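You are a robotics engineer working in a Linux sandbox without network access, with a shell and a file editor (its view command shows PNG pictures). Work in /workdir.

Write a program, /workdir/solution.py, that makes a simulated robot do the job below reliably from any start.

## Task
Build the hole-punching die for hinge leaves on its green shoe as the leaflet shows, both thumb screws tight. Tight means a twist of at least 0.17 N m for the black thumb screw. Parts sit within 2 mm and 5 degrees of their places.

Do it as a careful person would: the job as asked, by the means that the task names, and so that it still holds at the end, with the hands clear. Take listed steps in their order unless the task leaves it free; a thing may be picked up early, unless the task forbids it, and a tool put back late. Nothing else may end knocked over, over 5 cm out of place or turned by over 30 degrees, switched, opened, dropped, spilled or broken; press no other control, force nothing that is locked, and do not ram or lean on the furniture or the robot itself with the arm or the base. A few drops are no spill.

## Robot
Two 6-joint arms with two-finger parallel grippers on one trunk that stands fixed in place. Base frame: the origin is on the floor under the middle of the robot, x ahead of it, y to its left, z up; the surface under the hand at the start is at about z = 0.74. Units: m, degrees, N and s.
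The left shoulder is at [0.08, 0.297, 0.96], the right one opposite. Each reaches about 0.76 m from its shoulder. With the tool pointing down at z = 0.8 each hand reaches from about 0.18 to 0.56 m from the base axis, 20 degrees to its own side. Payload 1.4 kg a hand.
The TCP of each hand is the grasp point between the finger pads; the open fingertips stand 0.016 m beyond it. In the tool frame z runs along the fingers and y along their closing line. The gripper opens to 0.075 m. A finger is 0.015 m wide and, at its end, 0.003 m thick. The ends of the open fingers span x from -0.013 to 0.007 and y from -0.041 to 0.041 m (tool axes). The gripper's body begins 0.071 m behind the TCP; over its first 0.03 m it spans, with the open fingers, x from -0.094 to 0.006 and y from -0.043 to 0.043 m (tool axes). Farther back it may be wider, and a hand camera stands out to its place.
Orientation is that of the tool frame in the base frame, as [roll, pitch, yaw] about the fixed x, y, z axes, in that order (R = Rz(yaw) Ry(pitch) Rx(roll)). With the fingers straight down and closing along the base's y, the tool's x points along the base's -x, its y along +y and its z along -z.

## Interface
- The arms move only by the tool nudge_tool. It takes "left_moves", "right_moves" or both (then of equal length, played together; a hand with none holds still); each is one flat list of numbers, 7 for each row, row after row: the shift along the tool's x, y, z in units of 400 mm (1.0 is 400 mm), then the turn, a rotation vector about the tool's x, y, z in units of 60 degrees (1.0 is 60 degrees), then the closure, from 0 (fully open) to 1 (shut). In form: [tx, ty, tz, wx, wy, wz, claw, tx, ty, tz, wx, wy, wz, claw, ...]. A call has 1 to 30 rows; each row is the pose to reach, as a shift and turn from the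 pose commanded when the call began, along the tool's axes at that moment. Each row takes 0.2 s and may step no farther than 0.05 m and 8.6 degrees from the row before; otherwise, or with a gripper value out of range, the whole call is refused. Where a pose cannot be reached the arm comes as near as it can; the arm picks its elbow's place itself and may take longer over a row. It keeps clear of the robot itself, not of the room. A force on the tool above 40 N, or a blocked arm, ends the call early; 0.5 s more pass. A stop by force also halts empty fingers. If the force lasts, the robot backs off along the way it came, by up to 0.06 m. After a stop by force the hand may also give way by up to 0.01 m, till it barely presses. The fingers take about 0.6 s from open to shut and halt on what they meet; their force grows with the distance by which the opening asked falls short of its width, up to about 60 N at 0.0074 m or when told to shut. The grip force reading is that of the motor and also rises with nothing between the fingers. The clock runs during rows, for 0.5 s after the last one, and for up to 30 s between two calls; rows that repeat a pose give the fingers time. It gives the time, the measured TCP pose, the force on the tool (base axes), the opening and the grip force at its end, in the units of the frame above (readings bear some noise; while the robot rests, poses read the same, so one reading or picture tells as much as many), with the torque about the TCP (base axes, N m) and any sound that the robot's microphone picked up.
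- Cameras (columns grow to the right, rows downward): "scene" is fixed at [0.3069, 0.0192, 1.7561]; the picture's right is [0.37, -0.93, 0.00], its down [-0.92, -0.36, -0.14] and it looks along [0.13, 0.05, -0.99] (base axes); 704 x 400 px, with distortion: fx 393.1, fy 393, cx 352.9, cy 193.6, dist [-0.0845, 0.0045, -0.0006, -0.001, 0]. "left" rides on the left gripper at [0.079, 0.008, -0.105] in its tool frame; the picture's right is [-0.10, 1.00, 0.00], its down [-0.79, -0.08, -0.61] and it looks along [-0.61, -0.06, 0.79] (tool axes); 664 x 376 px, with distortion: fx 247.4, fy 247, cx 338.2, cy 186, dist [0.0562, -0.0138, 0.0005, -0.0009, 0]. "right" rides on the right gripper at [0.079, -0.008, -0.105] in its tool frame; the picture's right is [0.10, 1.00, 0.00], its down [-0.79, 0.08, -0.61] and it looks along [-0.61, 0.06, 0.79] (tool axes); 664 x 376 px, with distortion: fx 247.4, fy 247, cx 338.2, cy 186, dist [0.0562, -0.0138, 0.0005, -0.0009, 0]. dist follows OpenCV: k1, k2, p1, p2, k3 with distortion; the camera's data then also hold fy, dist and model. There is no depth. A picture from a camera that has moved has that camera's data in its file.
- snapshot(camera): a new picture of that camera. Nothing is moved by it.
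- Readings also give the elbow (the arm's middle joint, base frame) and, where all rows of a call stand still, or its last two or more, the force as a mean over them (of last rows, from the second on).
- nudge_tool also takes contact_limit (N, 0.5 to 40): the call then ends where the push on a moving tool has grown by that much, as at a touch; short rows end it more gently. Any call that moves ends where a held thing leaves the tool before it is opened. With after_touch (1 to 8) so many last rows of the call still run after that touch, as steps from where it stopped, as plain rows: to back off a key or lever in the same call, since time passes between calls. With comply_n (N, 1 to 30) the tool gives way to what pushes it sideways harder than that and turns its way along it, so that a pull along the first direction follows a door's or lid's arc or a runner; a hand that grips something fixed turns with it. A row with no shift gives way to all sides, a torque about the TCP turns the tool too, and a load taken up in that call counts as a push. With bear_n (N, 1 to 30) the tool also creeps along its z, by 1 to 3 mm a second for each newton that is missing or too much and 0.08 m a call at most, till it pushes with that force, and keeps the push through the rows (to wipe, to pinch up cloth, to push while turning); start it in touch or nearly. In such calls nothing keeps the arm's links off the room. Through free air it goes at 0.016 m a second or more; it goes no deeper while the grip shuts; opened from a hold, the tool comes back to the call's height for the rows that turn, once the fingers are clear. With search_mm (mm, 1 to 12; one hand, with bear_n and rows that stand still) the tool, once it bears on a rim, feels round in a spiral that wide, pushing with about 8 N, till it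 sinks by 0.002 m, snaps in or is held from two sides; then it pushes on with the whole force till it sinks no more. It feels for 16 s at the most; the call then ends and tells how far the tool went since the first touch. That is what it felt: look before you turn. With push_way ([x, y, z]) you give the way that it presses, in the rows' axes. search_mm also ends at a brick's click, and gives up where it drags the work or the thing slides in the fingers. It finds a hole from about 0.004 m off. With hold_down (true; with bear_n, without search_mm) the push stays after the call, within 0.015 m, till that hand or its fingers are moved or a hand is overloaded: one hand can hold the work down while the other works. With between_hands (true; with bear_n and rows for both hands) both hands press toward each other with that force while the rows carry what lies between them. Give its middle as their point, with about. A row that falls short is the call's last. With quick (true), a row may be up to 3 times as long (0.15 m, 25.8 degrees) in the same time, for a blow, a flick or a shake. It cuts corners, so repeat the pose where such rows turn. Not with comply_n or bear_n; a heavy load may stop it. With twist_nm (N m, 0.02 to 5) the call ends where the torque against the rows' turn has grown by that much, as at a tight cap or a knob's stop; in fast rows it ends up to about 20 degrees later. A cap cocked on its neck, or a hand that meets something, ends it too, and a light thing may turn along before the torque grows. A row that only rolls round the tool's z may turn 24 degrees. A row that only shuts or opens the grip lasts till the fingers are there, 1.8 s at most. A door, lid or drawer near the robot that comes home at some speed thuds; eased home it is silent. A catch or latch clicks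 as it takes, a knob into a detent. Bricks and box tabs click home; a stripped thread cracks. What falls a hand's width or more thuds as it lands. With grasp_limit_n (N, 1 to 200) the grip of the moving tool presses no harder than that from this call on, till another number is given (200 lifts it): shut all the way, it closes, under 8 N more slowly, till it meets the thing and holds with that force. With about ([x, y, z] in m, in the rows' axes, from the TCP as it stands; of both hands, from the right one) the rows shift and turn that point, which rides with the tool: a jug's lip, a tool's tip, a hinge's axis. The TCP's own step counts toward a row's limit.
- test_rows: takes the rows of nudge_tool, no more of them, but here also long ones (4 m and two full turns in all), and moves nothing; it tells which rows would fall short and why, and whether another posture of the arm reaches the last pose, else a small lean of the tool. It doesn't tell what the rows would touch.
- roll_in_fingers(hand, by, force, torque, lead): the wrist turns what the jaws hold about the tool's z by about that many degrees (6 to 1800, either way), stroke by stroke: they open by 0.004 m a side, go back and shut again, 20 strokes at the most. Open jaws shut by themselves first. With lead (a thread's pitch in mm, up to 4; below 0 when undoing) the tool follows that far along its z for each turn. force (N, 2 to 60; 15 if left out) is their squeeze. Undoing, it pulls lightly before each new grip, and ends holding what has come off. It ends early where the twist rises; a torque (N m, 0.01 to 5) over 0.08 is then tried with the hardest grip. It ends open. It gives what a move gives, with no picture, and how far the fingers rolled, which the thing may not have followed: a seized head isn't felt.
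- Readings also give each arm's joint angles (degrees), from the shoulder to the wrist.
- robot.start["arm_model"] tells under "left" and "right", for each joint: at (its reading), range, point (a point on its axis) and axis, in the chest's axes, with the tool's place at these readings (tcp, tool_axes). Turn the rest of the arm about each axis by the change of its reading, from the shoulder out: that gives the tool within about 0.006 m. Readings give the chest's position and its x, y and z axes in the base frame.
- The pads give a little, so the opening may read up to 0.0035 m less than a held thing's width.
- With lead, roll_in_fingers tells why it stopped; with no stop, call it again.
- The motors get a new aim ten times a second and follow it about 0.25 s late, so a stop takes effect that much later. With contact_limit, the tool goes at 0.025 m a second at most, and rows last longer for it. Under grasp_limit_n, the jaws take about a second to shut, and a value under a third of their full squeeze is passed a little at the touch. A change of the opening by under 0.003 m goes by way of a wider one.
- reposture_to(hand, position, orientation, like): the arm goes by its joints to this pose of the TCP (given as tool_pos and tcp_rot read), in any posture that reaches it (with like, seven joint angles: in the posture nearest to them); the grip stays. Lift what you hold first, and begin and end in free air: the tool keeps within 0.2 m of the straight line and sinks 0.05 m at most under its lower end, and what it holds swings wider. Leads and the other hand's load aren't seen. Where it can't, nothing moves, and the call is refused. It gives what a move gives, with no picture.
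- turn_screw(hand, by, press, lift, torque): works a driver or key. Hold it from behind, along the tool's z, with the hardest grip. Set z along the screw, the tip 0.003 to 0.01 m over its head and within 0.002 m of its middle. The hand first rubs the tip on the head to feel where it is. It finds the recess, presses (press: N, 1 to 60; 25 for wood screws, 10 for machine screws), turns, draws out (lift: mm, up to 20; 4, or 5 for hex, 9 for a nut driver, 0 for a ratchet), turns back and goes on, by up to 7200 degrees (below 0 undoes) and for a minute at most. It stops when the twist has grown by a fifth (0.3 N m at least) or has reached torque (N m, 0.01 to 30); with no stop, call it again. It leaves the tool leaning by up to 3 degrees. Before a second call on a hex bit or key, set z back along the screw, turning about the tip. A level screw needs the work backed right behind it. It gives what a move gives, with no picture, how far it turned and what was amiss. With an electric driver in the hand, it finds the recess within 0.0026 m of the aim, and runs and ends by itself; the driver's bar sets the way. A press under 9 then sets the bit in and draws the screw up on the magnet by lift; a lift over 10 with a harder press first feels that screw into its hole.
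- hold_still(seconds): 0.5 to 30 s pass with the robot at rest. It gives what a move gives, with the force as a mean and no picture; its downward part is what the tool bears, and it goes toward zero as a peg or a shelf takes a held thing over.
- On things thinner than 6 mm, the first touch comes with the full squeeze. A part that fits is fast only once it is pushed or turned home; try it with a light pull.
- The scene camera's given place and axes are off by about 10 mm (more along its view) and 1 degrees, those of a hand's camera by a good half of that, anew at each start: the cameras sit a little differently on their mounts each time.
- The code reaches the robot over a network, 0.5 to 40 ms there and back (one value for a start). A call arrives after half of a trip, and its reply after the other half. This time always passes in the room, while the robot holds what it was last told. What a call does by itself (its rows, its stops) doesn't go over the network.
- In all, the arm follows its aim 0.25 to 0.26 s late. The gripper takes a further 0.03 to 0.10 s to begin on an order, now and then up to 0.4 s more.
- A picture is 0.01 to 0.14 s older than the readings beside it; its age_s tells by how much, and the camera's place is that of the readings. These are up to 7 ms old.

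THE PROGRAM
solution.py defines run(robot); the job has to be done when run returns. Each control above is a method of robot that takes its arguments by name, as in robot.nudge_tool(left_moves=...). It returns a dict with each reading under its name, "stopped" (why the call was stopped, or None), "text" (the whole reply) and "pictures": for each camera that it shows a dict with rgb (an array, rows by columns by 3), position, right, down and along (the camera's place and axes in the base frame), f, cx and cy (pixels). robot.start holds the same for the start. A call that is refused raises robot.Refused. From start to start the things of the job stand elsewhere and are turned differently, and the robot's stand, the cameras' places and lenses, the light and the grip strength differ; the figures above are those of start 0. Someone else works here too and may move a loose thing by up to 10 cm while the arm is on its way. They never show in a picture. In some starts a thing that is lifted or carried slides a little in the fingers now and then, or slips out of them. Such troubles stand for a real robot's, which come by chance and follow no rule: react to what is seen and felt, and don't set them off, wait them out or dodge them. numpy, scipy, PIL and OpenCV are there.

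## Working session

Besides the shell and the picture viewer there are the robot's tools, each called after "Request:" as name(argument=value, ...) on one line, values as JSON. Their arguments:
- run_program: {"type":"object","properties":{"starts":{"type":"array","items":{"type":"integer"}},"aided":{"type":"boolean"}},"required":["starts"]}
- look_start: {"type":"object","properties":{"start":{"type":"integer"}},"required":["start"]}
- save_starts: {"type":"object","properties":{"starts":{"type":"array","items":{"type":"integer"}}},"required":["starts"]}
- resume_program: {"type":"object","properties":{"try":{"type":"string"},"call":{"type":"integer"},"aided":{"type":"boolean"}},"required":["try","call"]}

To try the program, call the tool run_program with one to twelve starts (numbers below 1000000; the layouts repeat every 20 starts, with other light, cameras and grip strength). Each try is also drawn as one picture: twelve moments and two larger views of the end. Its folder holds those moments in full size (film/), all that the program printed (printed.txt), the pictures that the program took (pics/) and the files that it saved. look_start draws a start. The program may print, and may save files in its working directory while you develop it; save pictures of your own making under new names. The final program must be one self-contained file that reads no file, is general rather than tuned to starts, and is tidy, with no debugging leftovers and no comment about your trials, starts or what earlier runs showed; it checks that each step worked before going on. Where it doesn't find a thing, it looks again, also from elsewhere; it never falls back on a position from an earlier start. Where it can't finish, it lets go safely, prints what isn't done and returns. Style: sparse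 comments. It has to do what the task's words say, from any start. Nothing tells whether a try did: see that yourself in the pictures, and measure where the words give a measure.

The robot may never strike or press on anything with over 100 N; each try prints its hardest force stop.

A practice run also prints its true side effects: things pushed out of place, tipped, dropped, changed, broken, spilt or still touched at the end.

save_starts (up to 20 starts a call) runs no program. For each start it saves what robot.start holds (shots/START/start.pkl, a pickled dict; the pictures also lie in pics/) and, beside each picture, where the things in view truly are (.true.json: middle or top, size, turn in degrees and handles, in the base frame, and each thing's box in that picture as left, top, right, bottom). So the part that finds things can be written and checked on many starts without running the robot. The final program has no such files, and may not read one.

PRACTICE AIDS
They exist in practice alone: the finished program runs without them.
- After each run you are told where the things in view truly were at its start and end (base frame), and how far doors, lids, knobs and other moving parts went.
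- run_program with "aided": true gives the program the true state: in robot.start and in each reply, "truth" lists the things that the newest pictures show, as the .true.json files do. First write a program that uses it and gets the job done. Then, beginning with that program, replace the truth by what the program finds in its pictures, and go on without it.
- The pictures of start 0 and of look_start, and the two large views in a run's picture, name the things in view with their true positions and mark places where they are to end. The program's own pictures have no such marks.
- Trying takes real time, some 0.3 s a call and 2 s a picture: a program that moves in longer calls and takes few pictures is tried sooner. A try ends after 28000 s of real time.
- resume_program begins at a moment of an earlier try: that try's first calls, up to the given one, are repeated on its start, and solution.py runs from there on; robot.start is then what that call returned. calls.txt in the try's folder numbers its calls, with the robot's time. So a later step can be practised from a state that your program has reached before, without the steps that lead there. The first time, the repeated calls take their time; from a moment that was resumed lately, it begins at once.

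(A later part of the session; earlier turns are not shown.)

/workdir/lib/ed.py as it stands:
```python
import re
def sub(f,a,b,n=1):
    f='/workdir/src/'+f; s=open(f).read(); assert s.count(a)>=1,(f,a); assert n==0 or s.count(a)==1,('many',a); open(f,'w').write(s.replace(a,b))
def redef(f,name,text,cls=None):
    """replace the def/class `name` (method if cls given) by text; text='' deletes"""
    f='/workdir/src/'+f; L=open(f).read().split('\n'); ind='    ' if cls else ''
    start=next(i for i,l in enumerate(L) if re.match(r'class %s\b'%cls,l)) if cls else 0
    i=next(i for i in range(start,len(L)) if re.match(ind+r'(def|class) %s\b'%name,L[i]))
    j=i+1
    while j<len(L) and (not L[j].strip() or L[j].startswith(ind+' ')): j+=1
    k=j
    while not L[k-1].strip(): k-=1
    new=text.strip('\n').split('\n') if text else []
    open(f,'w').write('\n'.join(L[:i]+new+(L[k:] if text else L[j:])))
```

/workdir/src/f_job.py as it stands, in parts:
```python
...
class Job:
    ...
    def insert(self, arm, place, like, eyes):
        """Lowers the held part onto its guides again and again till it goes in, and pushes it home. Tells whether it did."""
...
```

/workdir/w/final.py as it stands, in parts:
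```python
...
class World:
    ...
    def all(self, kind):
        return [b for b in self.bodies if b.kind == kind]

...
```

```bash
cd /workdir; sed -n 521,991p src/f_job.py
```

```text
        arm.press(4 if body.shape.round else 2.5)
        dev('print', '   pressed', place.offset(body) / [MM, MM, DEG], place.depth(body) / MM, arm.felt)  # DEV
        if body.shape.round:
            if abs(place.depth(body)) < 2.5 * MM:
                body.touch(place.guides[0], place.entry()[0][2] - .4 * MM)
            return place.depth(body) > ENTERED
        for swayed in range(3):
            if swayed:
                arm.sway(3 + swayed)
                dev('print', '   swayed', place.offset(body) / [MM, MM, DEG], place.depth(body) / MM, arm.felt)  # DEV
            if place.depth(body) > ENTERED:
                self.stir()
                self.sight_load(arm, eyes, .5, 3)
                dev('print', '   ends', place.depth(body) / MM, cocked(body) / MM)  # DEV
                if place.depth(body) - cocked(body) > 2.5 * MM:
                    return True
            elif swayed:
                break
        return False

    def stir(self, scale=1):
        """Allows for the play of the parts that are in, which grows with their height."""
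        for body in self.world.bodies:
            if body.seat:
                play = scale * (.15 + 10 * max(body.seat.point[2], 0))
                turn = scale * np.array([.4, .4, 0] if body.shape.round else [.1, .1, .3])
                body.loosen([play, play, .1], turn)
                body.tie(self.shoe, body.seat.point, [4 * play, 4 * play, 9], 2 * scale)

    def let_go(self, arm):
        body = arm.held
        opening = Station(body, *body.pose()[:2], 0, False).opening(*arm.tool()[:2])
        body.pass_to(None)
        arm.held = None
        arm.grip(opening)
        self.rise(arm)

    def seat(self, arm, place):
        body = arm.held
        self.confirm(body, place, self.put(arm, place))

    def confirm(self, body, place, eyes):
        """Sees that a part that was let go is home."""
        if not body.shape.round and body.R[:, 1] @ self.shoe.R[:, 1] < 0:
            body.R = body.R @ yawed(180)
        self.stir()
        body.loosen(4, 4)
        body.tie(place.base, place.point, [1.2, 1.2, 2], 1.5)
        share = self.look(eyes, body)
        dev('print', '   left at', (body.p - place.home()[0]) / MM, lean(body.R[:, 2]))  # DEV
        if share < SEEN or not place.admit(body):
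            self.review(body)
            if not place.admit(body):
                raise Trouble(f'the {body.kind} is not home')

    def riders(self, kind, place):
        """The parts that sit on the guide of this kind that belongs in a place."""
        is_it = lambda guide: guide.kind == kind and norm((guide.point() - place.home()[0])[:2]) < .012
        return [b for b in self.world.bodies if b.seat and any(map(is_it, b.seat.guides))]

    def check_guide(self, guide):
        """Looks whether a part that jammed on a guide has drawn it out of the shoe."""
        views = self.peer(guide.point(z=guide.shape.height), 3)
        self.stir(2)
        self.refit(views)
        self.world.bodies.remove(guide)
        drawn, p, R = self.world.trial(guide.kind, guide.p * [1, 1, 0] + SHOE_TOP * UP, guide.R, views)
        self.world.bodies.append(guide)
        dev('print', 'GUIDE', guide, guide.certainty(views), 'drawn', drawn, p)  # DEV
        dev('views', views, None)  # DEV
        riders = self.riders(guide.kind, guide.seat)
        if drawn > max(guide.certainty(views), FAIR):
            guide.p, guide.R, guide.seat = p, R, None
            guide.loosen(2, 2)
        elif guide.certainty(views) < LIKELY and all(body.shape.round for body in riders):
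            for body in riders + [guide]:
                self.lose(body)

    def work_in(self, arm, place):
        """Works a guide back into the shoe without drawing it out of the parts that sit on it."""
        body = arm.held
        eyes = self.eyes_on(arm, body.point(z=body.shape.height - .02)[None], [arm.state.q])
        self.sight_load(arm, eyes, 1, 3)
        home = self.insert(arm, place, arm.tool()[1], eyes)
        self.let_go(arm)
        if not home:
            raise Trouble(f'the {body.kind} does not go back in')
        self.confirm(body, place, eyes)

    def has_dropped_in(self, kind, place):
        """Looks whether a part that was lost near its place sits in it after all."""
        home = place.home()
        if kind not in self.missing() or not any(norm((trace - home[0])[:2]) < .04 for trace in self.traces):
            return False
        views = self.peer(home[0] + SHAPES[kind].height * UP, 3)
        self.stir()
        self.refit(views)
        body = self.world.add(kind, *place.home(), [1.5, 1.5, 2.5], 1.5)
        self.refit(views)
        dev('print', 'DROPPED IN?', body, body.certainty(views))  # DEV
        dev('views', views, None)  # DEV
        if body.certainty(views) < SURE or not place.admit(body):
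            self.world.bodies.remove(body)
        return body.seat is not None

    def put_down(self, arm, place):
        body = arm.held
        eyes = self.put(arm, place)
        self.detours += 1
        body.loosen(2, 3)
        if self.look(eyes, body) < SEEN + .1 or abs(body.R[2, 2]) < .7:
            self.review(body)
        self.settle(body)

    # Tightening

    def swing_about(self, screw):
        """The hand, its grasp of a screw, and the spins through which it can turn it clockwise."""
        grasps, home = self.grasps['screw'], self.shoe.point(*screw.seat.point[:2], SCREW_HOME)
        cost = self.shaken(Station(screw, home, EYE, .02, True).costs(grasps)) + grasps.cost[:, None]
        options = []
        for span in (12, 9, 6, 3):
            worst = np.max([np.roll(cost, -k, 2) for k in range(span + 1)], 0)
            options += [(worst.flat[k] + 60 / span, span, *np.unravel_index(k, worst.shape)) for k in np.argsort(worst, None)[:5]]
        for cost, span, a, i, j in sorted(options):
            arm, spins = self.arms[a], np.linspace(j + span, j, 2 * span + 1) * 10
            grasp = [(turn @ grasps.p[i], turn @ grasps.R[i]) for turn in yawed(spins)]
            self.regain(arm)
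            if cost < NO_WAY and arm.allows([arm.joints_for(home + p, R).q for p, R in grasp[::span]]):
                dev('print', 'SWING', a, cost, span, lean(-grasps.R[i][:, 2]))  # DEV
                return arm, grasp
        raise Trouble('the hands find no way to turn the screw')

    def tighten(self, screw):
        """Turns a screw stroke by stroke till the fingers slip on it at a twist that is high enough."""
        arm, grasp = self.swing_about(screw)
        poses = lambda: [(np.r_[screw.seat.home()[0][:2], screw.p[2]] + p, R, .05) for p, R in grasp]
        opening, (p, R, _) = screw.shape.width + 14 * MM, poses()[0]
        arm.set_opening(opening)
        self.travel(arm, p + .02 * UP, R, [arm.joints_for(*pose[:2]).q for pose in poses()[::3]])
        self.sight_screw(arm, screw)
        self.lower(arm, *poses()[0][:2])
        idle = []
        for end in range(STROKE + 1, len(grasp) + 1, STROKE):
            arm.bear(arm.line(*poses()[end - STROKE:end]))
            idle.append(arm.twist)
        twists = [0]
        for _ in range(480 // len(grasp)):
            arm.follow(arm.line(*poses()[end - 1::-1]), 2)
            self.sight_screw(arm, screw)
            try:
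                arm.grip(0, min(32 + 10 * sum(t > .4 * TIGHT for t in twists[:-1]), 60))
                end, twist = self.stroke(arm, screw, poses(), idle)
            finally:
                arm.grip(opening)
            twists.append(twist)
            if min(twists[-2:]) > TIGHT:
                break
        self.rise(arm)
        self.sight_screw(arm, screw)
        screw.tight = min(twists[-2:]) > TIGHT and screw.p[2] - self.shoe.p[2] < SCREW_HOME + 2 * MM
        if not screw.tight:
            raise Trouble('the screw does not come tight')

    def stroke(self, arm, screw, poses, idle):
        """Turns the gripped screw a little at a time, so that the fingers slip only briefly. Returns where it ends, and the twist."""
        if not arm.spans(screw):
            raise Trouble('the fingers missed the screw')
        for end, friction in zip(range(STROKE + 1, len(poses) + 1, STROKE), idle):
            arm.bear(arm.line(*poses[end - STROKE:end]), 3)
            twist = arm.twist - friction
            dev('print', '   stroke', (screw.p - self.shoe.p) @ self.shoe.R / MM, twist, arm.felt)  # DEV
            if twist > TIGHT:
                break
        arm.ease()
        return end, twist

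    def sight_screw(self, arm, screw):
        for scale in (1, 3):
            self.stir(scale)
            screw.loosen([0, 0, .6 * scale], 0)
            if self.look([arm], screw) > SEEN:
                return
        self.rise(arm)
        self.check_top()
        raise self.lose(screw)

    def check_top(self):
        plate = self.world.all('top plate')[0]
        views = self.peer(plate.middle(), 3)
        self.stir(2)
        self.refit(views)
        dev('views', views, None)  # DEV
        dev('print', 'CENTRE', [self.stray(s) / MM for s in self.world.all('screw')], plate.certainty(views))  # DEV
        if plate.certainty(views) < FAIR:
            raise Trouble('the top plate is not to be seen in its place')

    def stray(self, screw):
        """How far the top plate holds a screw from its place."""
        return (self.world.all('top plate')[0].point(*screw.seat.point[:2], .014) - screw.seat.home()[0]) * [1, 1, 0]

    def centre(self):
        """Tightening twists the plates in the play of the pillars. Checks them, and pushes them back by a screw's head."""
        self.check_top()
        screw = max(self.world.all('screw'), key=lambda screw: norm(self.stray(screw)))
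        self.centred = norm(self.stray(screw)) < (1.1 + .12 * min(self.detours + self.setbacks, 7)) * MM
        if not self.centred:
            self.detours += 1
            self.nudge(screw, unit(self.stray(screw)))

    def nudge(self, screw, way):
        """Sets the open hand off to one side of a screw and closes it step by step, so that one finger pushes."""
        grasps, offset = self.grasps['screw'], 10 * MM
        grasps = Grasps(grasps.p, grasps.R, grasps.cost, bearing(way) + np.array([90, 270]))
        station = Station(screw, screw.p - offset * way, EYE, .02, True)
        station.gaps = (offset + 5 * MM,) * 2
        cost = self.shaken(station.costs(grasps)) + grasps.cost[:, None]
        a, i, j = np.unravel_index(cost.argmin(), cost.shape)
        if cost.min() >= NO_WAY:
            raise Trouble('the hands find no way to push the plates')
        arm, opening = self.arms[a], screw.shape.width + 2 * station.gaps[0]
        pose = lambda: (screw.p - offset * way + grasps.spins[j] @ grasps.p[i], grasps.spins[j] @ grasps.R[i])
        arm.set_opening(opening)
        self.travel(arm, pose()[0] + .02 * UP, pose()[1], [arm.joints_for(*pose()).q])
        self.sight_screw(arm, screw)
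        self.lower(arm, *pose())
        touch = 2 * (screw.middle() - arm.tool()[0]) @ way + screw.shape.width
        for closed in np.arange(touch - 2 * MM, screw.shape.width, -2.4 * MM):
            arm.grip(closed, 15)
            arm.grip(opening)
            self.sight_screw(arm, screw)
            dev('print', '   nudged', (touch - closed) / 2 / MM, [self.stray(s) / MM for s in self.world.all('screw')])  # DEV
            if self.stray(screw) @ way < .6 * MM:
                break
        self.rise(arm)

    # Planning

    def shaken(self, cost):
        """After setbacks, chance has a say, so that another way is tried."""
        return cost + self.world.random.random(cost.shape) * min(self.setbacks + self.detours // 3, 3) * 1.5

    def attitude(self, arm, place):
        """The best orientation of the tool for leaving the held part at a place."""
        grasps = Grasps.in_hand(arm.held)
        cost = self.shaken(place.station(arm.held).costs(grasps)[self.arms.index(arm), 0])
        p, R = (x[0] for x in grasps.at(*place.home()))
        for k in np.argsort(cost)[:12]:
            if cost[k] < NO_WAY and arm.allows([arm.joints_for(p[k], R[k]).q]):
                return R[k]
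        raise Trouble(f'the hand finds no way to put the {arm.held.kind} down')

    def leaving(self, body, place, grasps, wanted=True):
        """Cost by arm and grasp of leaving a part at a place."""
        return place.station(body).costs(grasps, wanted).min(2) + grasps.cost

    def ways_on(self, body, seat, grasps, wanted=True):
        """Each stand with the cost by arm and grasp of leaving the part there, and the cost of what then remains to do."""
        anew = self.grasps[body.kind]
        onward = self.leaving(body, seat, anew) if seat else np.where(anew.cost < 8, 0, NO_WAY)[None]
        good = onward.min(0) < min(onward.min() + 12, NO_WAY)
        for stand in stands_for(body):
            there = self.leaving(body, stand, grasps, wanted)
            if there.min() < NO_WAY:
                yield stand, there, HOP + (Station(body, *stand.home(), LIFT, True).costs(anew, good).min(2) + onward).min()

    def choose_top(self, body, seat):
        """Takes that end of a lying part for its top by which it is easier to bring to the seat."""
        grasps, costs = self.grasps[body.kind], []
        onward = np.minimum(self.leaving(body, seat, grasps) if seat else NO_WAY, 2 * HOP + grasps.cost)
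        for _ in range(2):
            body.reverse()
            costs.append((Station(body, body.p, body.R, LIFT, True).costs(grasps).min(2) + onward).min())
        if self.shaken(np.array(costs)).argmin() == 0:
            body.reverse()

    def fetch(self, bodies, seat):
        """Grips the part that is easiest to bring to the seat, by way of a stand if need be. Returns the hand or None."""
        grasps = self.grasps[bodies[0].kind]
        for body in bodies:
            if body.shape.round and body.shape.even and abs(body.R[2, 2]) < .7:
                self.choose_top(body, seat)
        taking = np.array([Station(body, body.p, body.R, LIFT, True).costs(grasps) for body in bodies])
        onward = np.array([self.leaving(body, seat, grasps) if seat else np.full(taking.shape[1:3], NO_WAY) for body in bodies])
        cost = taking + onward[..., None]
        for k, body in enumerate(bodies):
            if taking[k].min() + HOP + 6 < min(cost.min(), NO_WAY):
                for _, there, remaining in self.ways_on(body, seat, grasps, taking[k].min((0, 2)) < NO_WAY):
                    cost[k] = np.minimum(cost[k], taking[k] + there[..., None] + remaining)
        if self.setbacks > 1:
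            cost = np.minimum(cost, taking + NO_WAY / 4)
        cost += self.shaken(np.zeros((len(bodies), 2, 1, cost.shape[3]))) + self.shaken(np.zeros((cost.shape[2], 1))) / 2
        for _ in range(30):
            k, a, i, j = np.unravel_index(cost.argmin(), cost.shape)
            if cost.min() >= NO_WAY:
                break
            body, arm, grasp = bodies[k], self.arms[a], (grasps.spins[j] @ grasps.p[i], grasps.spins[j] @ grasps.R[i])
            self.regain(arm)
            if arm.allows([arm.joints_for(body.point(*grasp[0]), body.R @ grasp[1]).q]):
                dev('print', 'TAKE', body, 'arm', a, 'cost', cost.min(), taking[k, a, i, j], 'tilt', lean(-(body.R @ grasp[1])[:, 2]))  # DEV
                self.take(body, arm, grasp)
                return arm
            cost[k, a, abs(grasps.R - grasps.R[i]).max((1, 2)) < .01, j] = NO_WAY
        return None

    def deliver(self, arm, seat):
        """Brings the held part to the seat, or to a stand from which that is easier."""
        body, grasps, a = arm.held, Grasps.in_hand(arm.held), self.arms.index(arm)
        best = self.leaving(body, seat, grasps)[a, 0] + 8 * body.misses if seat else NO_WAY, seat
        if best[0] > HOP + 6:
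            for stand, there, remaining in self.ways_on(body, seat, grasps):
                best = min(best, (self.shaken(there)[a, 0] + remaining, stand), key=lambda way: way[0])
        dev('print', ' PUT cost', best[0], best[1] is seat or best[1].home()[0], body)  # DEV
        if best[0] < NO_WAY and body.misses < 5:
            (self.seat if best[1] is seat else self.put_down)(arm, best[1])
        elif body.misses:
            self.drop_off(arm)
        else:
            self.rise(arm)
            self.sight_load(arm, [arm], 3, 8)
            raise Trouble(f'there is no place for the {body.kind} as it is held')

    def drop_off(self, arm):
        """Lays the held part on a clear spot of the table, as flat as the way it hangs in the fingers allows."""
        body, points = arm.held, outer_points(arm)
        relief = Relief(self.world.lying())
        x, y, heading, tilt = (a.ravel() for a in np.meshgrid(np.arange(.26, .5, .03), arm.side * np.arange(0, .37, .03),
                                                              np.arange(-90, 91, 30), (-30, -15, 0, 20, 40)))
        R = tool_axes(heading, tilt)
        p = np.c_[x, y, TABLE - (R[:, 2] @ points.T).min(1)]
        upright, fall = (R @ body.R)[:, 2, 2], (p + R @ body.p)[:, 2] + body.shape.lowest(R @ body.R) - TABLE
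        cost = depth_in(relief, placed(points, p, R), .02) * 1000 + posture_cost(arm, p, R, .03) + 300 * fall
        k = (cost + 20 * (abs(upright) if body.shape.round else 1 - upright)).argmin()
        self.travel(arm, raised(arm, relief, p[k], R[k], .025), R[k])
        self.set_down(arm)

    def set_down(self, arm):
        """Lowers the held part onto whatever is under it, and lets go."""
        body, (p, R, _) = arm.held, arm.tool()
        depth = depth_in(Relief(self.world.lying()), placed(outer_points(arm), p, R), 0)
        arm.bear(arm.line((p + min(depth - 3 * MM, 0) * UP, R, 6 * MM)))
        arm.ease()
        self.let_go(arm)
        self.lose(body)

    def loose(self, kind=None):
        return [b for b in self.world.lying() if kind in (b.kind, None) and b.kind not in FIXTURES and not b.seat]

    def move_aside(self, bodies):
        """Takes the first of these parts that can be had to a stand. Tells whether one could."""
        for body in bodies:
            spot = body.middle()
            arm = self.fetch([body], None)
            if arm:
                self.traces.append(spot)
                self.lift(arm)
                self.deliver(arm, None)
                return True
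        return False

    def free(self, bodies):
        """Looks anew at parts that cannot be taken, and the next time moves aside what hems them in."""
        gap = lambda other: min(solid.distance((b.middle() - other.p) @ other.R) for b in bodies for solid in other.shape.solids)
        if not (self.setbacks and self.move_aside(sorted([b for b in self.loose() if b not in bodies and gap(b) < .05], key=gap))):
            for body in bodies:
                self.review(body)
                self.settle(body)
            raise Trouble('it cannot be reached')

    def uncover(self, kind):
        """For a part that is not to be seen: lifts a plate that may cover it, else follows the faintest leads."""
        room = lambda b: -depth_in(Relief(self.world.lying(but=b)), placed(b.shape.lines[b.shape.lines[:, 2] == 0, :3], b.p, b.R)[:, None], 0).min()
        if not self.move_aside([b for b in self.loose() if not b.shape.round and room(b) > 15 * MM]):
            self.seek(kind, LIKELY - .05)
            if not self.loose(kind):
                self.patches, self.setbacks = list(PATCHES + self.world.random.normal(size=3) * [.03, .05, 0]), self.setbacks + 2
                raise Trouble('it is not to be seen')

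    def review(self, body):
        """Looks at a part anew from several sides."""
        views = self.peer(body.middle(), 3)
        body.loosen(2, 3)
        self.refit(views)
        dev('views', views, None)  # DEV
        dev('print', '   review', body, body.certainty(views))  # DEV
        if body.certainty(views) < FAIR:
            raise self.lose(body)

    def advance(self):
        """Does the next move of the job."""
        if not self.shoe:
            return self.survey()
        if not self.open_seats():
            slack = [screw for screw in self.world.all('screw') if not screw.tight]
            return self.tighten(slack[0]) if slack else self.centre()
        kind, y, height, guide = self.open_seats()[0]
        guides = [g for g in self.world.all(guide) if not (SHAPES[kind].round and g.shape.round) or g.seat.point[1] == y * MM]
        seat = Place(self.shoe, np.array([0, y, height]) * MM, guides=guides)
        for arm in self.arms:
            if arm.held:
                self.check_load(arm)
                self.regain(arm)
                return self.deliver(arm, seat if arm.held.kind == kind else None)
        if self.suspects:
            return self.check_guide(self.suspects.pop())
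        if self.has_dropped_in(kind, seat):
            return self.traces.clear()
        if self.traces or not self.loose(kind):
            self.seek(kind)
        bodies = self.loose(kind)
        on_shoe = [b for b in bodies if b.middle()[2] > SHOE_TOP and (abs(b.p - self.shoe.p)[:2] < [.04, .098]).all()]
        if not bodies:
            return self.uncover(kind)
        if kind == 'screw' and any(seat.admit(screw) for screw in on_shoe):
            return None
        arm = self.fetch(on_shoe or bodies, seat)
        if not arm:
            return self.free(on_shoe or bodies)
        threaded = self.riders(kind, seat) and norm(seat.offset(arm.held)[:2]) < .01
        return self.work_in(arm, seat) if threaded else self.lift(arm)

    def open_seats(self):
        """The kinds, heights, guides and places of the parts that are not yet in, in the leaflet's order."""
        filled = {(b.kind, round(b.seat.point[1] / MM)) for b in self.world.bodies if b.seat}
        return [(kind, y, height, guide) for kind, places, height, guide in STEPS for y in places if (kind, y) not in filled]

    def undone(self):
        slack = [f'tightening the screw at {b.seat.point[1] / MM:.0f} mm' for b in self.world.all('screw') if b.seat and not b.tight]
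        return [f'the {kind} at {y} mm' for kind, y, *_ in self.open_seats()] + slack + ['centring the plates'] * (not self.centred)

    def build(self):
        while self.undone():
            before, self.setbacks, self.detours = self.undone(), 0, 0
            for _ in range(24):
                try:
                    self.advance()
                except (Trouble, self.robot.Refused, ValueError) as trouble:
                    dev('print', 'TROUBLE', type(trouble).__name__[:4] * (type(trouble) is not Trouble), trouble)  # DEV
                    self.setbacks += 1
                    self.patience -= 1
                    for arm in self.arms:
                        if arm.held:
                            arm.held.misses += 1
                    if self.setbacks > 9 or not self.patience:
                        raise Trouble(str(trouble))
                if self.undone() != before:
                    dev('checkpoint', self, before[0][4:].replace('tening the ', ''))  # DEV
                    break
            else:
                raise Trouble('moving it about does not help')

    def retire(self):
        """Puts down what is still held, and takes the hands away."""
        for arm in self.arms:
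            for step in (self.check_load, lambda arm: self.deliver(arm, None), self.drop_off, self.set_down, self.park):
                try:
                    if arm.held or step == self.park:
                        step(arm)
                except (Trouble, self.robot.Refused, ValueError) as trouble:
                    print(f'The {arm.name} hand: {trouble}.')


def run(robot):
    job = Job(robot)
    try:
        job.build()
        print('The die is built and both screws are tight.')
    except (Trouble, robot.Refused) as trouble:
        print(f'Stopped: {trouble}. Not done: {", ".join(job.undone())}.')
    finally:
        job.retire()
```

```bash
cd /workdir; python - <<'E'
import sys; sys.path.insert(0,'lib')
from ed import *
sub('src/f_job.py',"slack = [screw for screw in self.world.all('screw') if not screw.tight]","slack = [screw for screw in self.world.all('screw') if screw.seat and not screw.tight]")
E
python lib/final.py; cat lib/dbg.py; cat w/s.sh; df -h /workdir | tail -1; du -sh runs
```

```text
2631 lines
import os; os.environ['OMP_NUM_THREADS']='1'; os.environ['OPENBLAS_NUM_THREADS']='1'
import pickle,time,numpy as np,cv2,build
cv2.setNumThreads(1)
M=build.load()
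from main import *
np.set_printoptions(precision=3,suppress=True,linewidth=170)
NAMES={'guide pillar':'pillar','dowel':'dowel','red die spring':'spring','black die plate':'die plate','gold die bush':'bush','hole punch':'punch','silver punch plate':'punch plate','blue top plate':'top plate','black thumb screw':'screw'}
def grid(ims,n,name='/workdir/w/a.png',s=1):
    ims=[np.ascontiguousarray(i) for i in ims]
    ims=[np.dstack([i]*3) if i.ndim==2 else i for i in ims]
    h=max(i.shape[0] for i in ims); w=max(i.shape[1] for i in ims)
    ims=[np.pad(i,((0,h-i.shape[0]),(0,w-i.shape[1]),(0,0))) for i in ims]
    while len(ims)%n: ims.append(np.zeros_like(ims[0]))
    g=np.vstack([np.hstack(ims[i:i+n]) for i in range(0,len(ims),n)])
    if s!=1: g=cv2.resize(g,None,fx=s,fy=s,interpolation=cv2.INTER_CUBIC if s>1 else cv2.INTER_AREA)
    cv2.imwrite(name,g[...,::-1])
def overlay(v,s=2,at=None,half=(80,60),dots=True,gain=1):
    im=cv2.resize(np.clip(v.rgb*float(gain),0,255).astype(np.uint8),None,fx=s,fy=s,interpolation=cv2.INTER_CUBIC)
    for o in v.outlines.values() if dots else []:
        v0=(v.p,v.R); 
        for u in (o.uv+o.shift@o.twist+.5)*s-.5: cv2.circle(im,(int(u[0]*16),int(u[1]*16)),10,(255,0,255) if o.fit>.2 else (255,255,0),-1,cv2.LINE_AA,4)
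    if at is not None:
        u=(v.project(at) if len(at)==3 else np.array(at)); u=np.clip(u,half,v.size-half).astype(int)
        im=im[(u[1]-half[1])*s:(u[1]+half[1])*s,(u[0]-half[0])*s:(u[0]+half[0])*s]
    return im
class Log:
    def __init__(s,robot):
        s.r=robot; s.log=[('start',{},robot.start)]; s.start=robot.start; s.Refused=robot.Refused; s.truth=robot.start.get('truth')
    def __getattr__(s,n):
        if n.startswith('__'): raise AttributeError(n)
        def f(**k):
            r=getattr(s.r,n)(**k); s.log.append((n,k,r)); s.truth=r.get('truth') or s.truth; return r
        return f
    def note(s,**k): s.log.append(('note',k,{}))
    def save(s): pickle.dump(s.log,open('log.pkl','wb'))
def seed(world,truth):
    pil=min([t['centre'] for t in truth if t['name']=='guide pillar'],key=lambda c:c[1]); sh=np.array([pil[0]-.03,pil[1]-.295,.762])
    shoe=world.add('shoe',sh,EYE,.01,.01)
    world.add('rack',sh+[-.02,.28,0],EYE,3,.3); world.add('tray',sh+[-.055,-.26,-.004],EYE,4,.3)
    for t in truth:
        k=NAMES.get(t['name'])
        if not k or t['tilt']>3: continue
        R=yawed(t['yaw']+90) if 'plate' in k else EYE
        world.add(k,np.array(t['centre'])-UP*SHAPES[k].height/2,R,.5,[.2,.2,.6] if t['tilt']==0 else 2)
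    return shoe
import hashlib,traceback
Log.__getstate__=lambda s:{}
def key(r): return hashlib.md5(repr((round(r['t'],1),r['left_joint angles'],r['right_joint angles'])).encode()).hexdigest()[:10]
def checkpoint(robot,obj,label=''):
    r=robot.hold_still(seconds=.5); n=sum(x[0] not in('note','start') for x in robot.log)+getattr(robot,'base',0)
    pickle.dump((n,obj),open(f'ck_{n}.pkl','wb')); print(f'[checkpoint {label}: call {n} t={r["t"]} cpu={time.process_time():.0f}]')
def restore(robot):
    robot.base=0
    if robot.start['t']==0: return None
    f='/workdir/runs/%s/ck_%s.pkl'%tuple(open('/workdir/resume.txt').read().split())
    robot.base,obj=pickle.load(open(f,'rb')); w=obj if isinstance(obj,World) else obj.world
    for a in w.arms: a.robot=robot; q=a.state.q; a.read(robot.start); print('resume diff',a.state.q-q)
    if hasattr(obj,'robot'): obj.robot=robot
    for b in w.bodies: b.shape=SHAPES[b.kind]
    return obj
def keep(robot,v,tag=''):
    robot.note(view=dict(tag=tag,rgb=v.rgb,p=v.p,R=v.R,focal=v.focal,centre=v.centre,dist=v.dist,side=v.arm.name,tool=v.arm.tool(v.state)[:2],
        bodies=[(b.kind,)+b.pose()[:2] for b in v.arm.world.bodies],dots=[(o.body.kind,o.fit,o.uv+o.shift@o.twist) for o in v.outlines.values()]))
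def kept(run):
    out=[]
    for n,k,r in pickle.load(open(f'/workdir/runs/{run}/log.pkl','rb')):
        if n=='note' and 'view' in k:
            v=View.__new__(View); v.__dict__.update(k['view']); v.size=np.array(v.rgb.shape[1::-1]); v.cache={}; out.append(v)
    return out
def show(v,s=2,at=None,half=(80,60),dots=True,gain=1):
    im=cv2.resize(np.clip(v.rgb*float(gain),0,255).astype(np.uint8),None,fx=s,fy=s,interpolation=cv2.INTER_CUBIC)
    for k,f,uv in v.dots if dots else []:
        for u in (uv+.5)*s-.5: cv2.circle(im,(int(u[0]*16),int(u[1]*16)),9,(255,0,255) if f>.2 else (255,255,0),-1,cv2.LINE_AA,4)
    if at is not None:
        u=(v.project(np.array(at)) if len(at)==3 else np.array(at)); u=np.clip(u,half,v.size-half).astype(int)
        im=np.ascontiguousarray(im[(u[1]-half[1])*s:(u[1]+half[1])*s,(u[0]-half[0])*s:(u[0]+half[0])*s])
    cv2.putText(im,v.tag,(3,14),0,.45,(255,255,0),1,cv2.LINE_AA)
    return im

class Quiet:
    """send prints to out.txt so that the tool reply stays short"""
    def __enter__(s):
        import sys; s.old=sys.stdout; sys.stdout=open('out.txt','w',buffering=1)
    def __exit__(s,*a):
        import sys; sys.stdout.close(); sys.stdout=s.old

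def replay_survey(run):
    log=pickle.load(open(f'/workdir/runs/{run}/log.pkl','rb'))
    class Rb: start=log[0][2]
    w=World(); A={n:Arm(Rb,w,n) for n in ('left','right')}; V={n:[] for n in A}
    for n,k,r in log[1:]:
        if n=='nudge_tool':
            for s in A:
                if s+'_moves' in k: A[s].read(r)
        if n=='snapshot' and k['camera'] in A and len(V[k['camera']])<6: V[k['camera']].append(View(r['pictures'][k['camera']],A[k['camera']]))
    T={}
    for n,k,r in log:
        for t in r.get('truth') or []: T[t['name'],tuple(np.round(t['centre'],2))]=t
    return w,V,list(T.values())
def dev(*a): pass
M.dev=dev

STATE={'robot':None,'last':''}
def fmt(x):
    if isinstance(x,Body):
        return inhand(x) if x.holder else '%s %s lean %.1f'%(x.kind,x.p.round(4),lean(x.R[:,2]))
    if isinstance(x,np.ndarray): return np.array2string(x,precision=3 if abs(x).max()<1 and abs(x).max()>.3 and len(x)==3 and x[2]>.7 else 1,floatmode='fixed',sign=' ')
    if isinstance(x,(float,np.floating)): return '%.2f'%x
    if isinstance(x,list): return '['+' '.join(map(fmt,x))+']'
    return str(x)
def inhand(b):
    P=b.world.P[b.slot,b.slot]; return 'foot %s axis %s sd %s'%((b.p*1000).round(1),np.degrees(np.arctan2(-b.R[:2,2],-b.R[2,2])).round(1),np.sqrt(np.diag(P))[:3].round(4)*1000)
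def now(robot): return next(r['t'] for n,k,r in robot.log[::-1] if 't' in r)
def dev(what,*a):
    robot=STATE['robot']
    if robot is None: return
    if what=='print':
        STATE['last']=' '.join(map(fmt,a)); print('%4.0f'%now(robot),STATE['last'])
    elif what=='views':
        for v in a[0]: keep(robot,v,'%d %s t%.0f'%(sum(n=='note' and 'view' in k for n,k,r in robot.log),v.arm.name[0],now(robot)))
        if a[1]: dev('print','   look',[v.share(a[1]) if a[1] in v.outlines else -1. for v in a[0]],a[1])
    elif what=='checkpoint': checkpoint(robot,*a)
    else: robot.note(**{what:a})
M.dev=dev
def slim(r): return {k:v for k,v in r.items() if k!='pictures'}
Log.save=lambda s: pickle.dump([(n,k,slim(r)) for n,k,r in s.log],open('log.pkl','wb'))
def dev_run(robot,after=None):
    robot=Log(robot); STATE['robot']=robot
    with Quiet():
        try:
            job=restore(robot) or Job(robot)
            (after or Job.build)(job)
        except Exception: traceback.print_exc(file=sys.stdout)
        print('END t=%.0f cpu=%.0f'%(now(robot),time.process_time()))
    robot.save()
import sys
def dev_run(robot):
    robot=Log(robot); STATE['robot']=robot; t0=time.time()
    with Quiet():
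        try: M.run(robot)
        except Exception: traceback.print_exc(file=sys.stdout)
        print('END t=%.0f cpu=%.0f real=%.0f'%(now(robot),time.process_time(),time.time()-t0))
    robot.save()
def checkpoint(robot,obj,label=''):
    n=sum(x[0] not in('note','start') for x in robot.log)
    pickle.dump((n,obj),open(f'ck_{n}.pkl','wb')); print(f'[checkpoint {label}: call {n} t={now(robot)} cpu={time.process_time():.0f}]')

NUM={}
class Cap(BaseException): pass
class Log:
    def __init__(s,robot):
        s.r=robot; s.log=[('start',{},slim(robot.start))]; s.start=robot.start; s.Refused=robot.Refused; s.truth=robot.start.get('truth'); s.n=0; s.cap=CAP; s.shots=0
    def __getattr__(s,n):
        if n.startswith('__'): raise AttributeError(n)
        def f(**k):
            r=getattr(s.r,n)(**k); s.n+=1; s.log.append((n,k,slim(r))); s.truth=r.get('truth') or s.truth
            for c,p in (r.get('pictures') or {}).items(): NUM[id(p['rgb'])]=s.shots; s.log[-1][2]['shot']=s.shots; s.log[-1][2]['lens']={k:v for k,v in p.items() if k!='rgb'}; s.shots+=1
            if r.get('t',0)>s.cap: s.cap=1e9; raise Cap()
            return r
        return f
    def note(s,**k): s.log.append(('note',k,{}))
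    def save(s): pickle.dump(s.log,open('log.pkl','wb'))
    def __getstate__(s): return {}
CAP=3300
def keep(robot,v,tag=''):
    robot.note(view=dict(tag=tag,call=NUM.get(id(v.rgb)),p=v.p,R=v.R,focal=v.focal,centre=v.centre,dist=v.dist,side=v.arm.name,tool=v.arm.tool(v.state)[:2],
        bodies=[(b.kind,)+b.pose()[:2] for b in v.arm.world.bodies],dots=[(o.body.kind,o.fit,(o.uv+o.shift@o.twist).astype(np.float32)) for o in v.outlines.values()]))
class Kept(View):
    @property
    def rgb(s): return s.__dict__['rgb'] if 'rgb' in s.__dict__ else cv2.imread('/workdir/runs/%s/pics/%03d_%s.png'%(s.run,s.call,s.side))[...,::-1].copy()
def kept(run):
    out=[]
    for n,k,r in pickle.load(open(f'/workdir/runs/{run}/log.pkl','rb')):
        if n=='note' and 'view' in k:
            v=Kept.__new__(Kept); v.__dict__.update(k['view']); v.run=run; v.size=np.array([664,376]); v.cache={}; out.append(v)
    return out
def checkpoint(robot,obj,label=''):
    g,obj.grasps=obj.grasps,None
    pickle.dump((robot.n,obj),open(f'ck_{robot.n}.pkl','wb')); obj.grasps=g; print(f'[checkpoint {label}: call {robot.n} t={now(robot)} cpu={time.process_time():.0f}]')
def verdict(robot,first):
    pil=min([t['centre'] for t in first if t['name']=='guide pillar'],key=lambda c:c[1]); sh=np.array([pil[0]-.03,pil[1]-.295,.762]); o=[]
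    for t in robot.snapshot(camera='scene').get('truth') or []:
        k=NAMES.get(t['name'],t['name']); c=(np.array(t['centre'])-sh)/MM
        st=[s for s in STEPS if s[0]==k]
        if st: c-=[0,min(st[0][1],key=lambda y:abs(y-c[1])),(51 if k=='screw' else st[0][2])+SHAPES[k].height/2/MM]
        o.append('%s(%.0f,%.0f,%.0f%s)'%(k[:2]+'P'*('plate' in k),*c,',t%d'%t['tilt'] if t['tilt']>1 else ''))
    print('TRUTH',' '.join(o).replace('-0','0'))
def dev_run(robot,main=None):
    import resource
    robot=Log(robot); STATE['robot']=robot; t0=time.time(); first=robot.truth
    with Quiet():
        try: (main or M.run)(robot)
        except Cap: print('Stopped: CAP')
        except Exception: traceback.print_exc(file=sys.stdout)
        if first: verdict(robot,first)
        print('END t=%.0f cpu=%.0f real=%.0f mem=%.0f'%(now(robot),time.process_time(),time.time()-t0,resource.getrusage(0).ru_maxrss/1e3))
    robot.save()
import functools,glob
@functools.lru_cache(64)
def picfiles(run): return [f for f in sorted(glob.glob(f'/workdir/runs/{run}/pics/*.png'),key=lambda f:int(os.path.basename(f).split('_')[0])) if not os.path.basename(f).startswith('000')]
def picture(run,k): return cv2.imread(picfiles(run)[k])[...,::-1].copy()
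Kept.rgb=property(lambda s:s.__dict__['rgb'] if 'rgb' in s.__dict__ else picture(s.run,s.call))
_dev=dev
def dev(what,*a):
    if what=='tried':
        if a[-1] or a[-2]>.36: _dev('print','  tried',*a)
    else: _dev(what,*a)
M.dev=dev
#!/bin/bash
# short summary of a run
for r in "$@"; do echo "== $r"; awk '/landed/{n++} /lower/{m++} /TAKE/{c=c" "$(NF-3)} /SEEK/{s++} /TROUBLE|Error|^END|Stopped|hand:|^TRUTH|DROPPED/{printf "\n  !%s\n", substr($0,1,150)} /checkpoint/{gsub(/:/,"",$0); printf "%s%s[L%d G%d%s%s] ", $2, ($3=="plate"?"P":""), n, m, c, (s?" S"s:""); n=0; m=0; c=""; s=0}' /workdir/runs/$r/out.txt | grep -v '^$'; done
/dev/vda        252G  3.1G   79G   4% /
1.3G	runsTraceback (most recent call last):
  File "<stdin>", line 3, in <module>
  File "/workdir/lib/ed.py", line 3, in sub
    f='/workdir/src/'+f; s=open(f).read(); assert s.count(a)>=1,(f,a); assert n==0 or s.count(a)==1,('many',a); open(f,'w').write(s.replace(a,b))
                           ~~~~^^^
FileNotFoundError: [Errno 2] No such file or directory: '/workdir/src/src/f_job.py'
```

```bash
cd /workdir; python - <<'E'
import sys; sys.path.insert(0,'lib')
from ed import *
sub('f_job.py',"slack = [screw for screw in self.world.all('screw') if not screw.tight]","slack = [screw for screw in self.world.all('screw') if screw.seat and not screw.tight]")
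E
python lib/final.py; python -c "
import sys; sys.path.insert(0,'lib'); import dbg; print('ok')"
```

```text
2631 lines
ok
```

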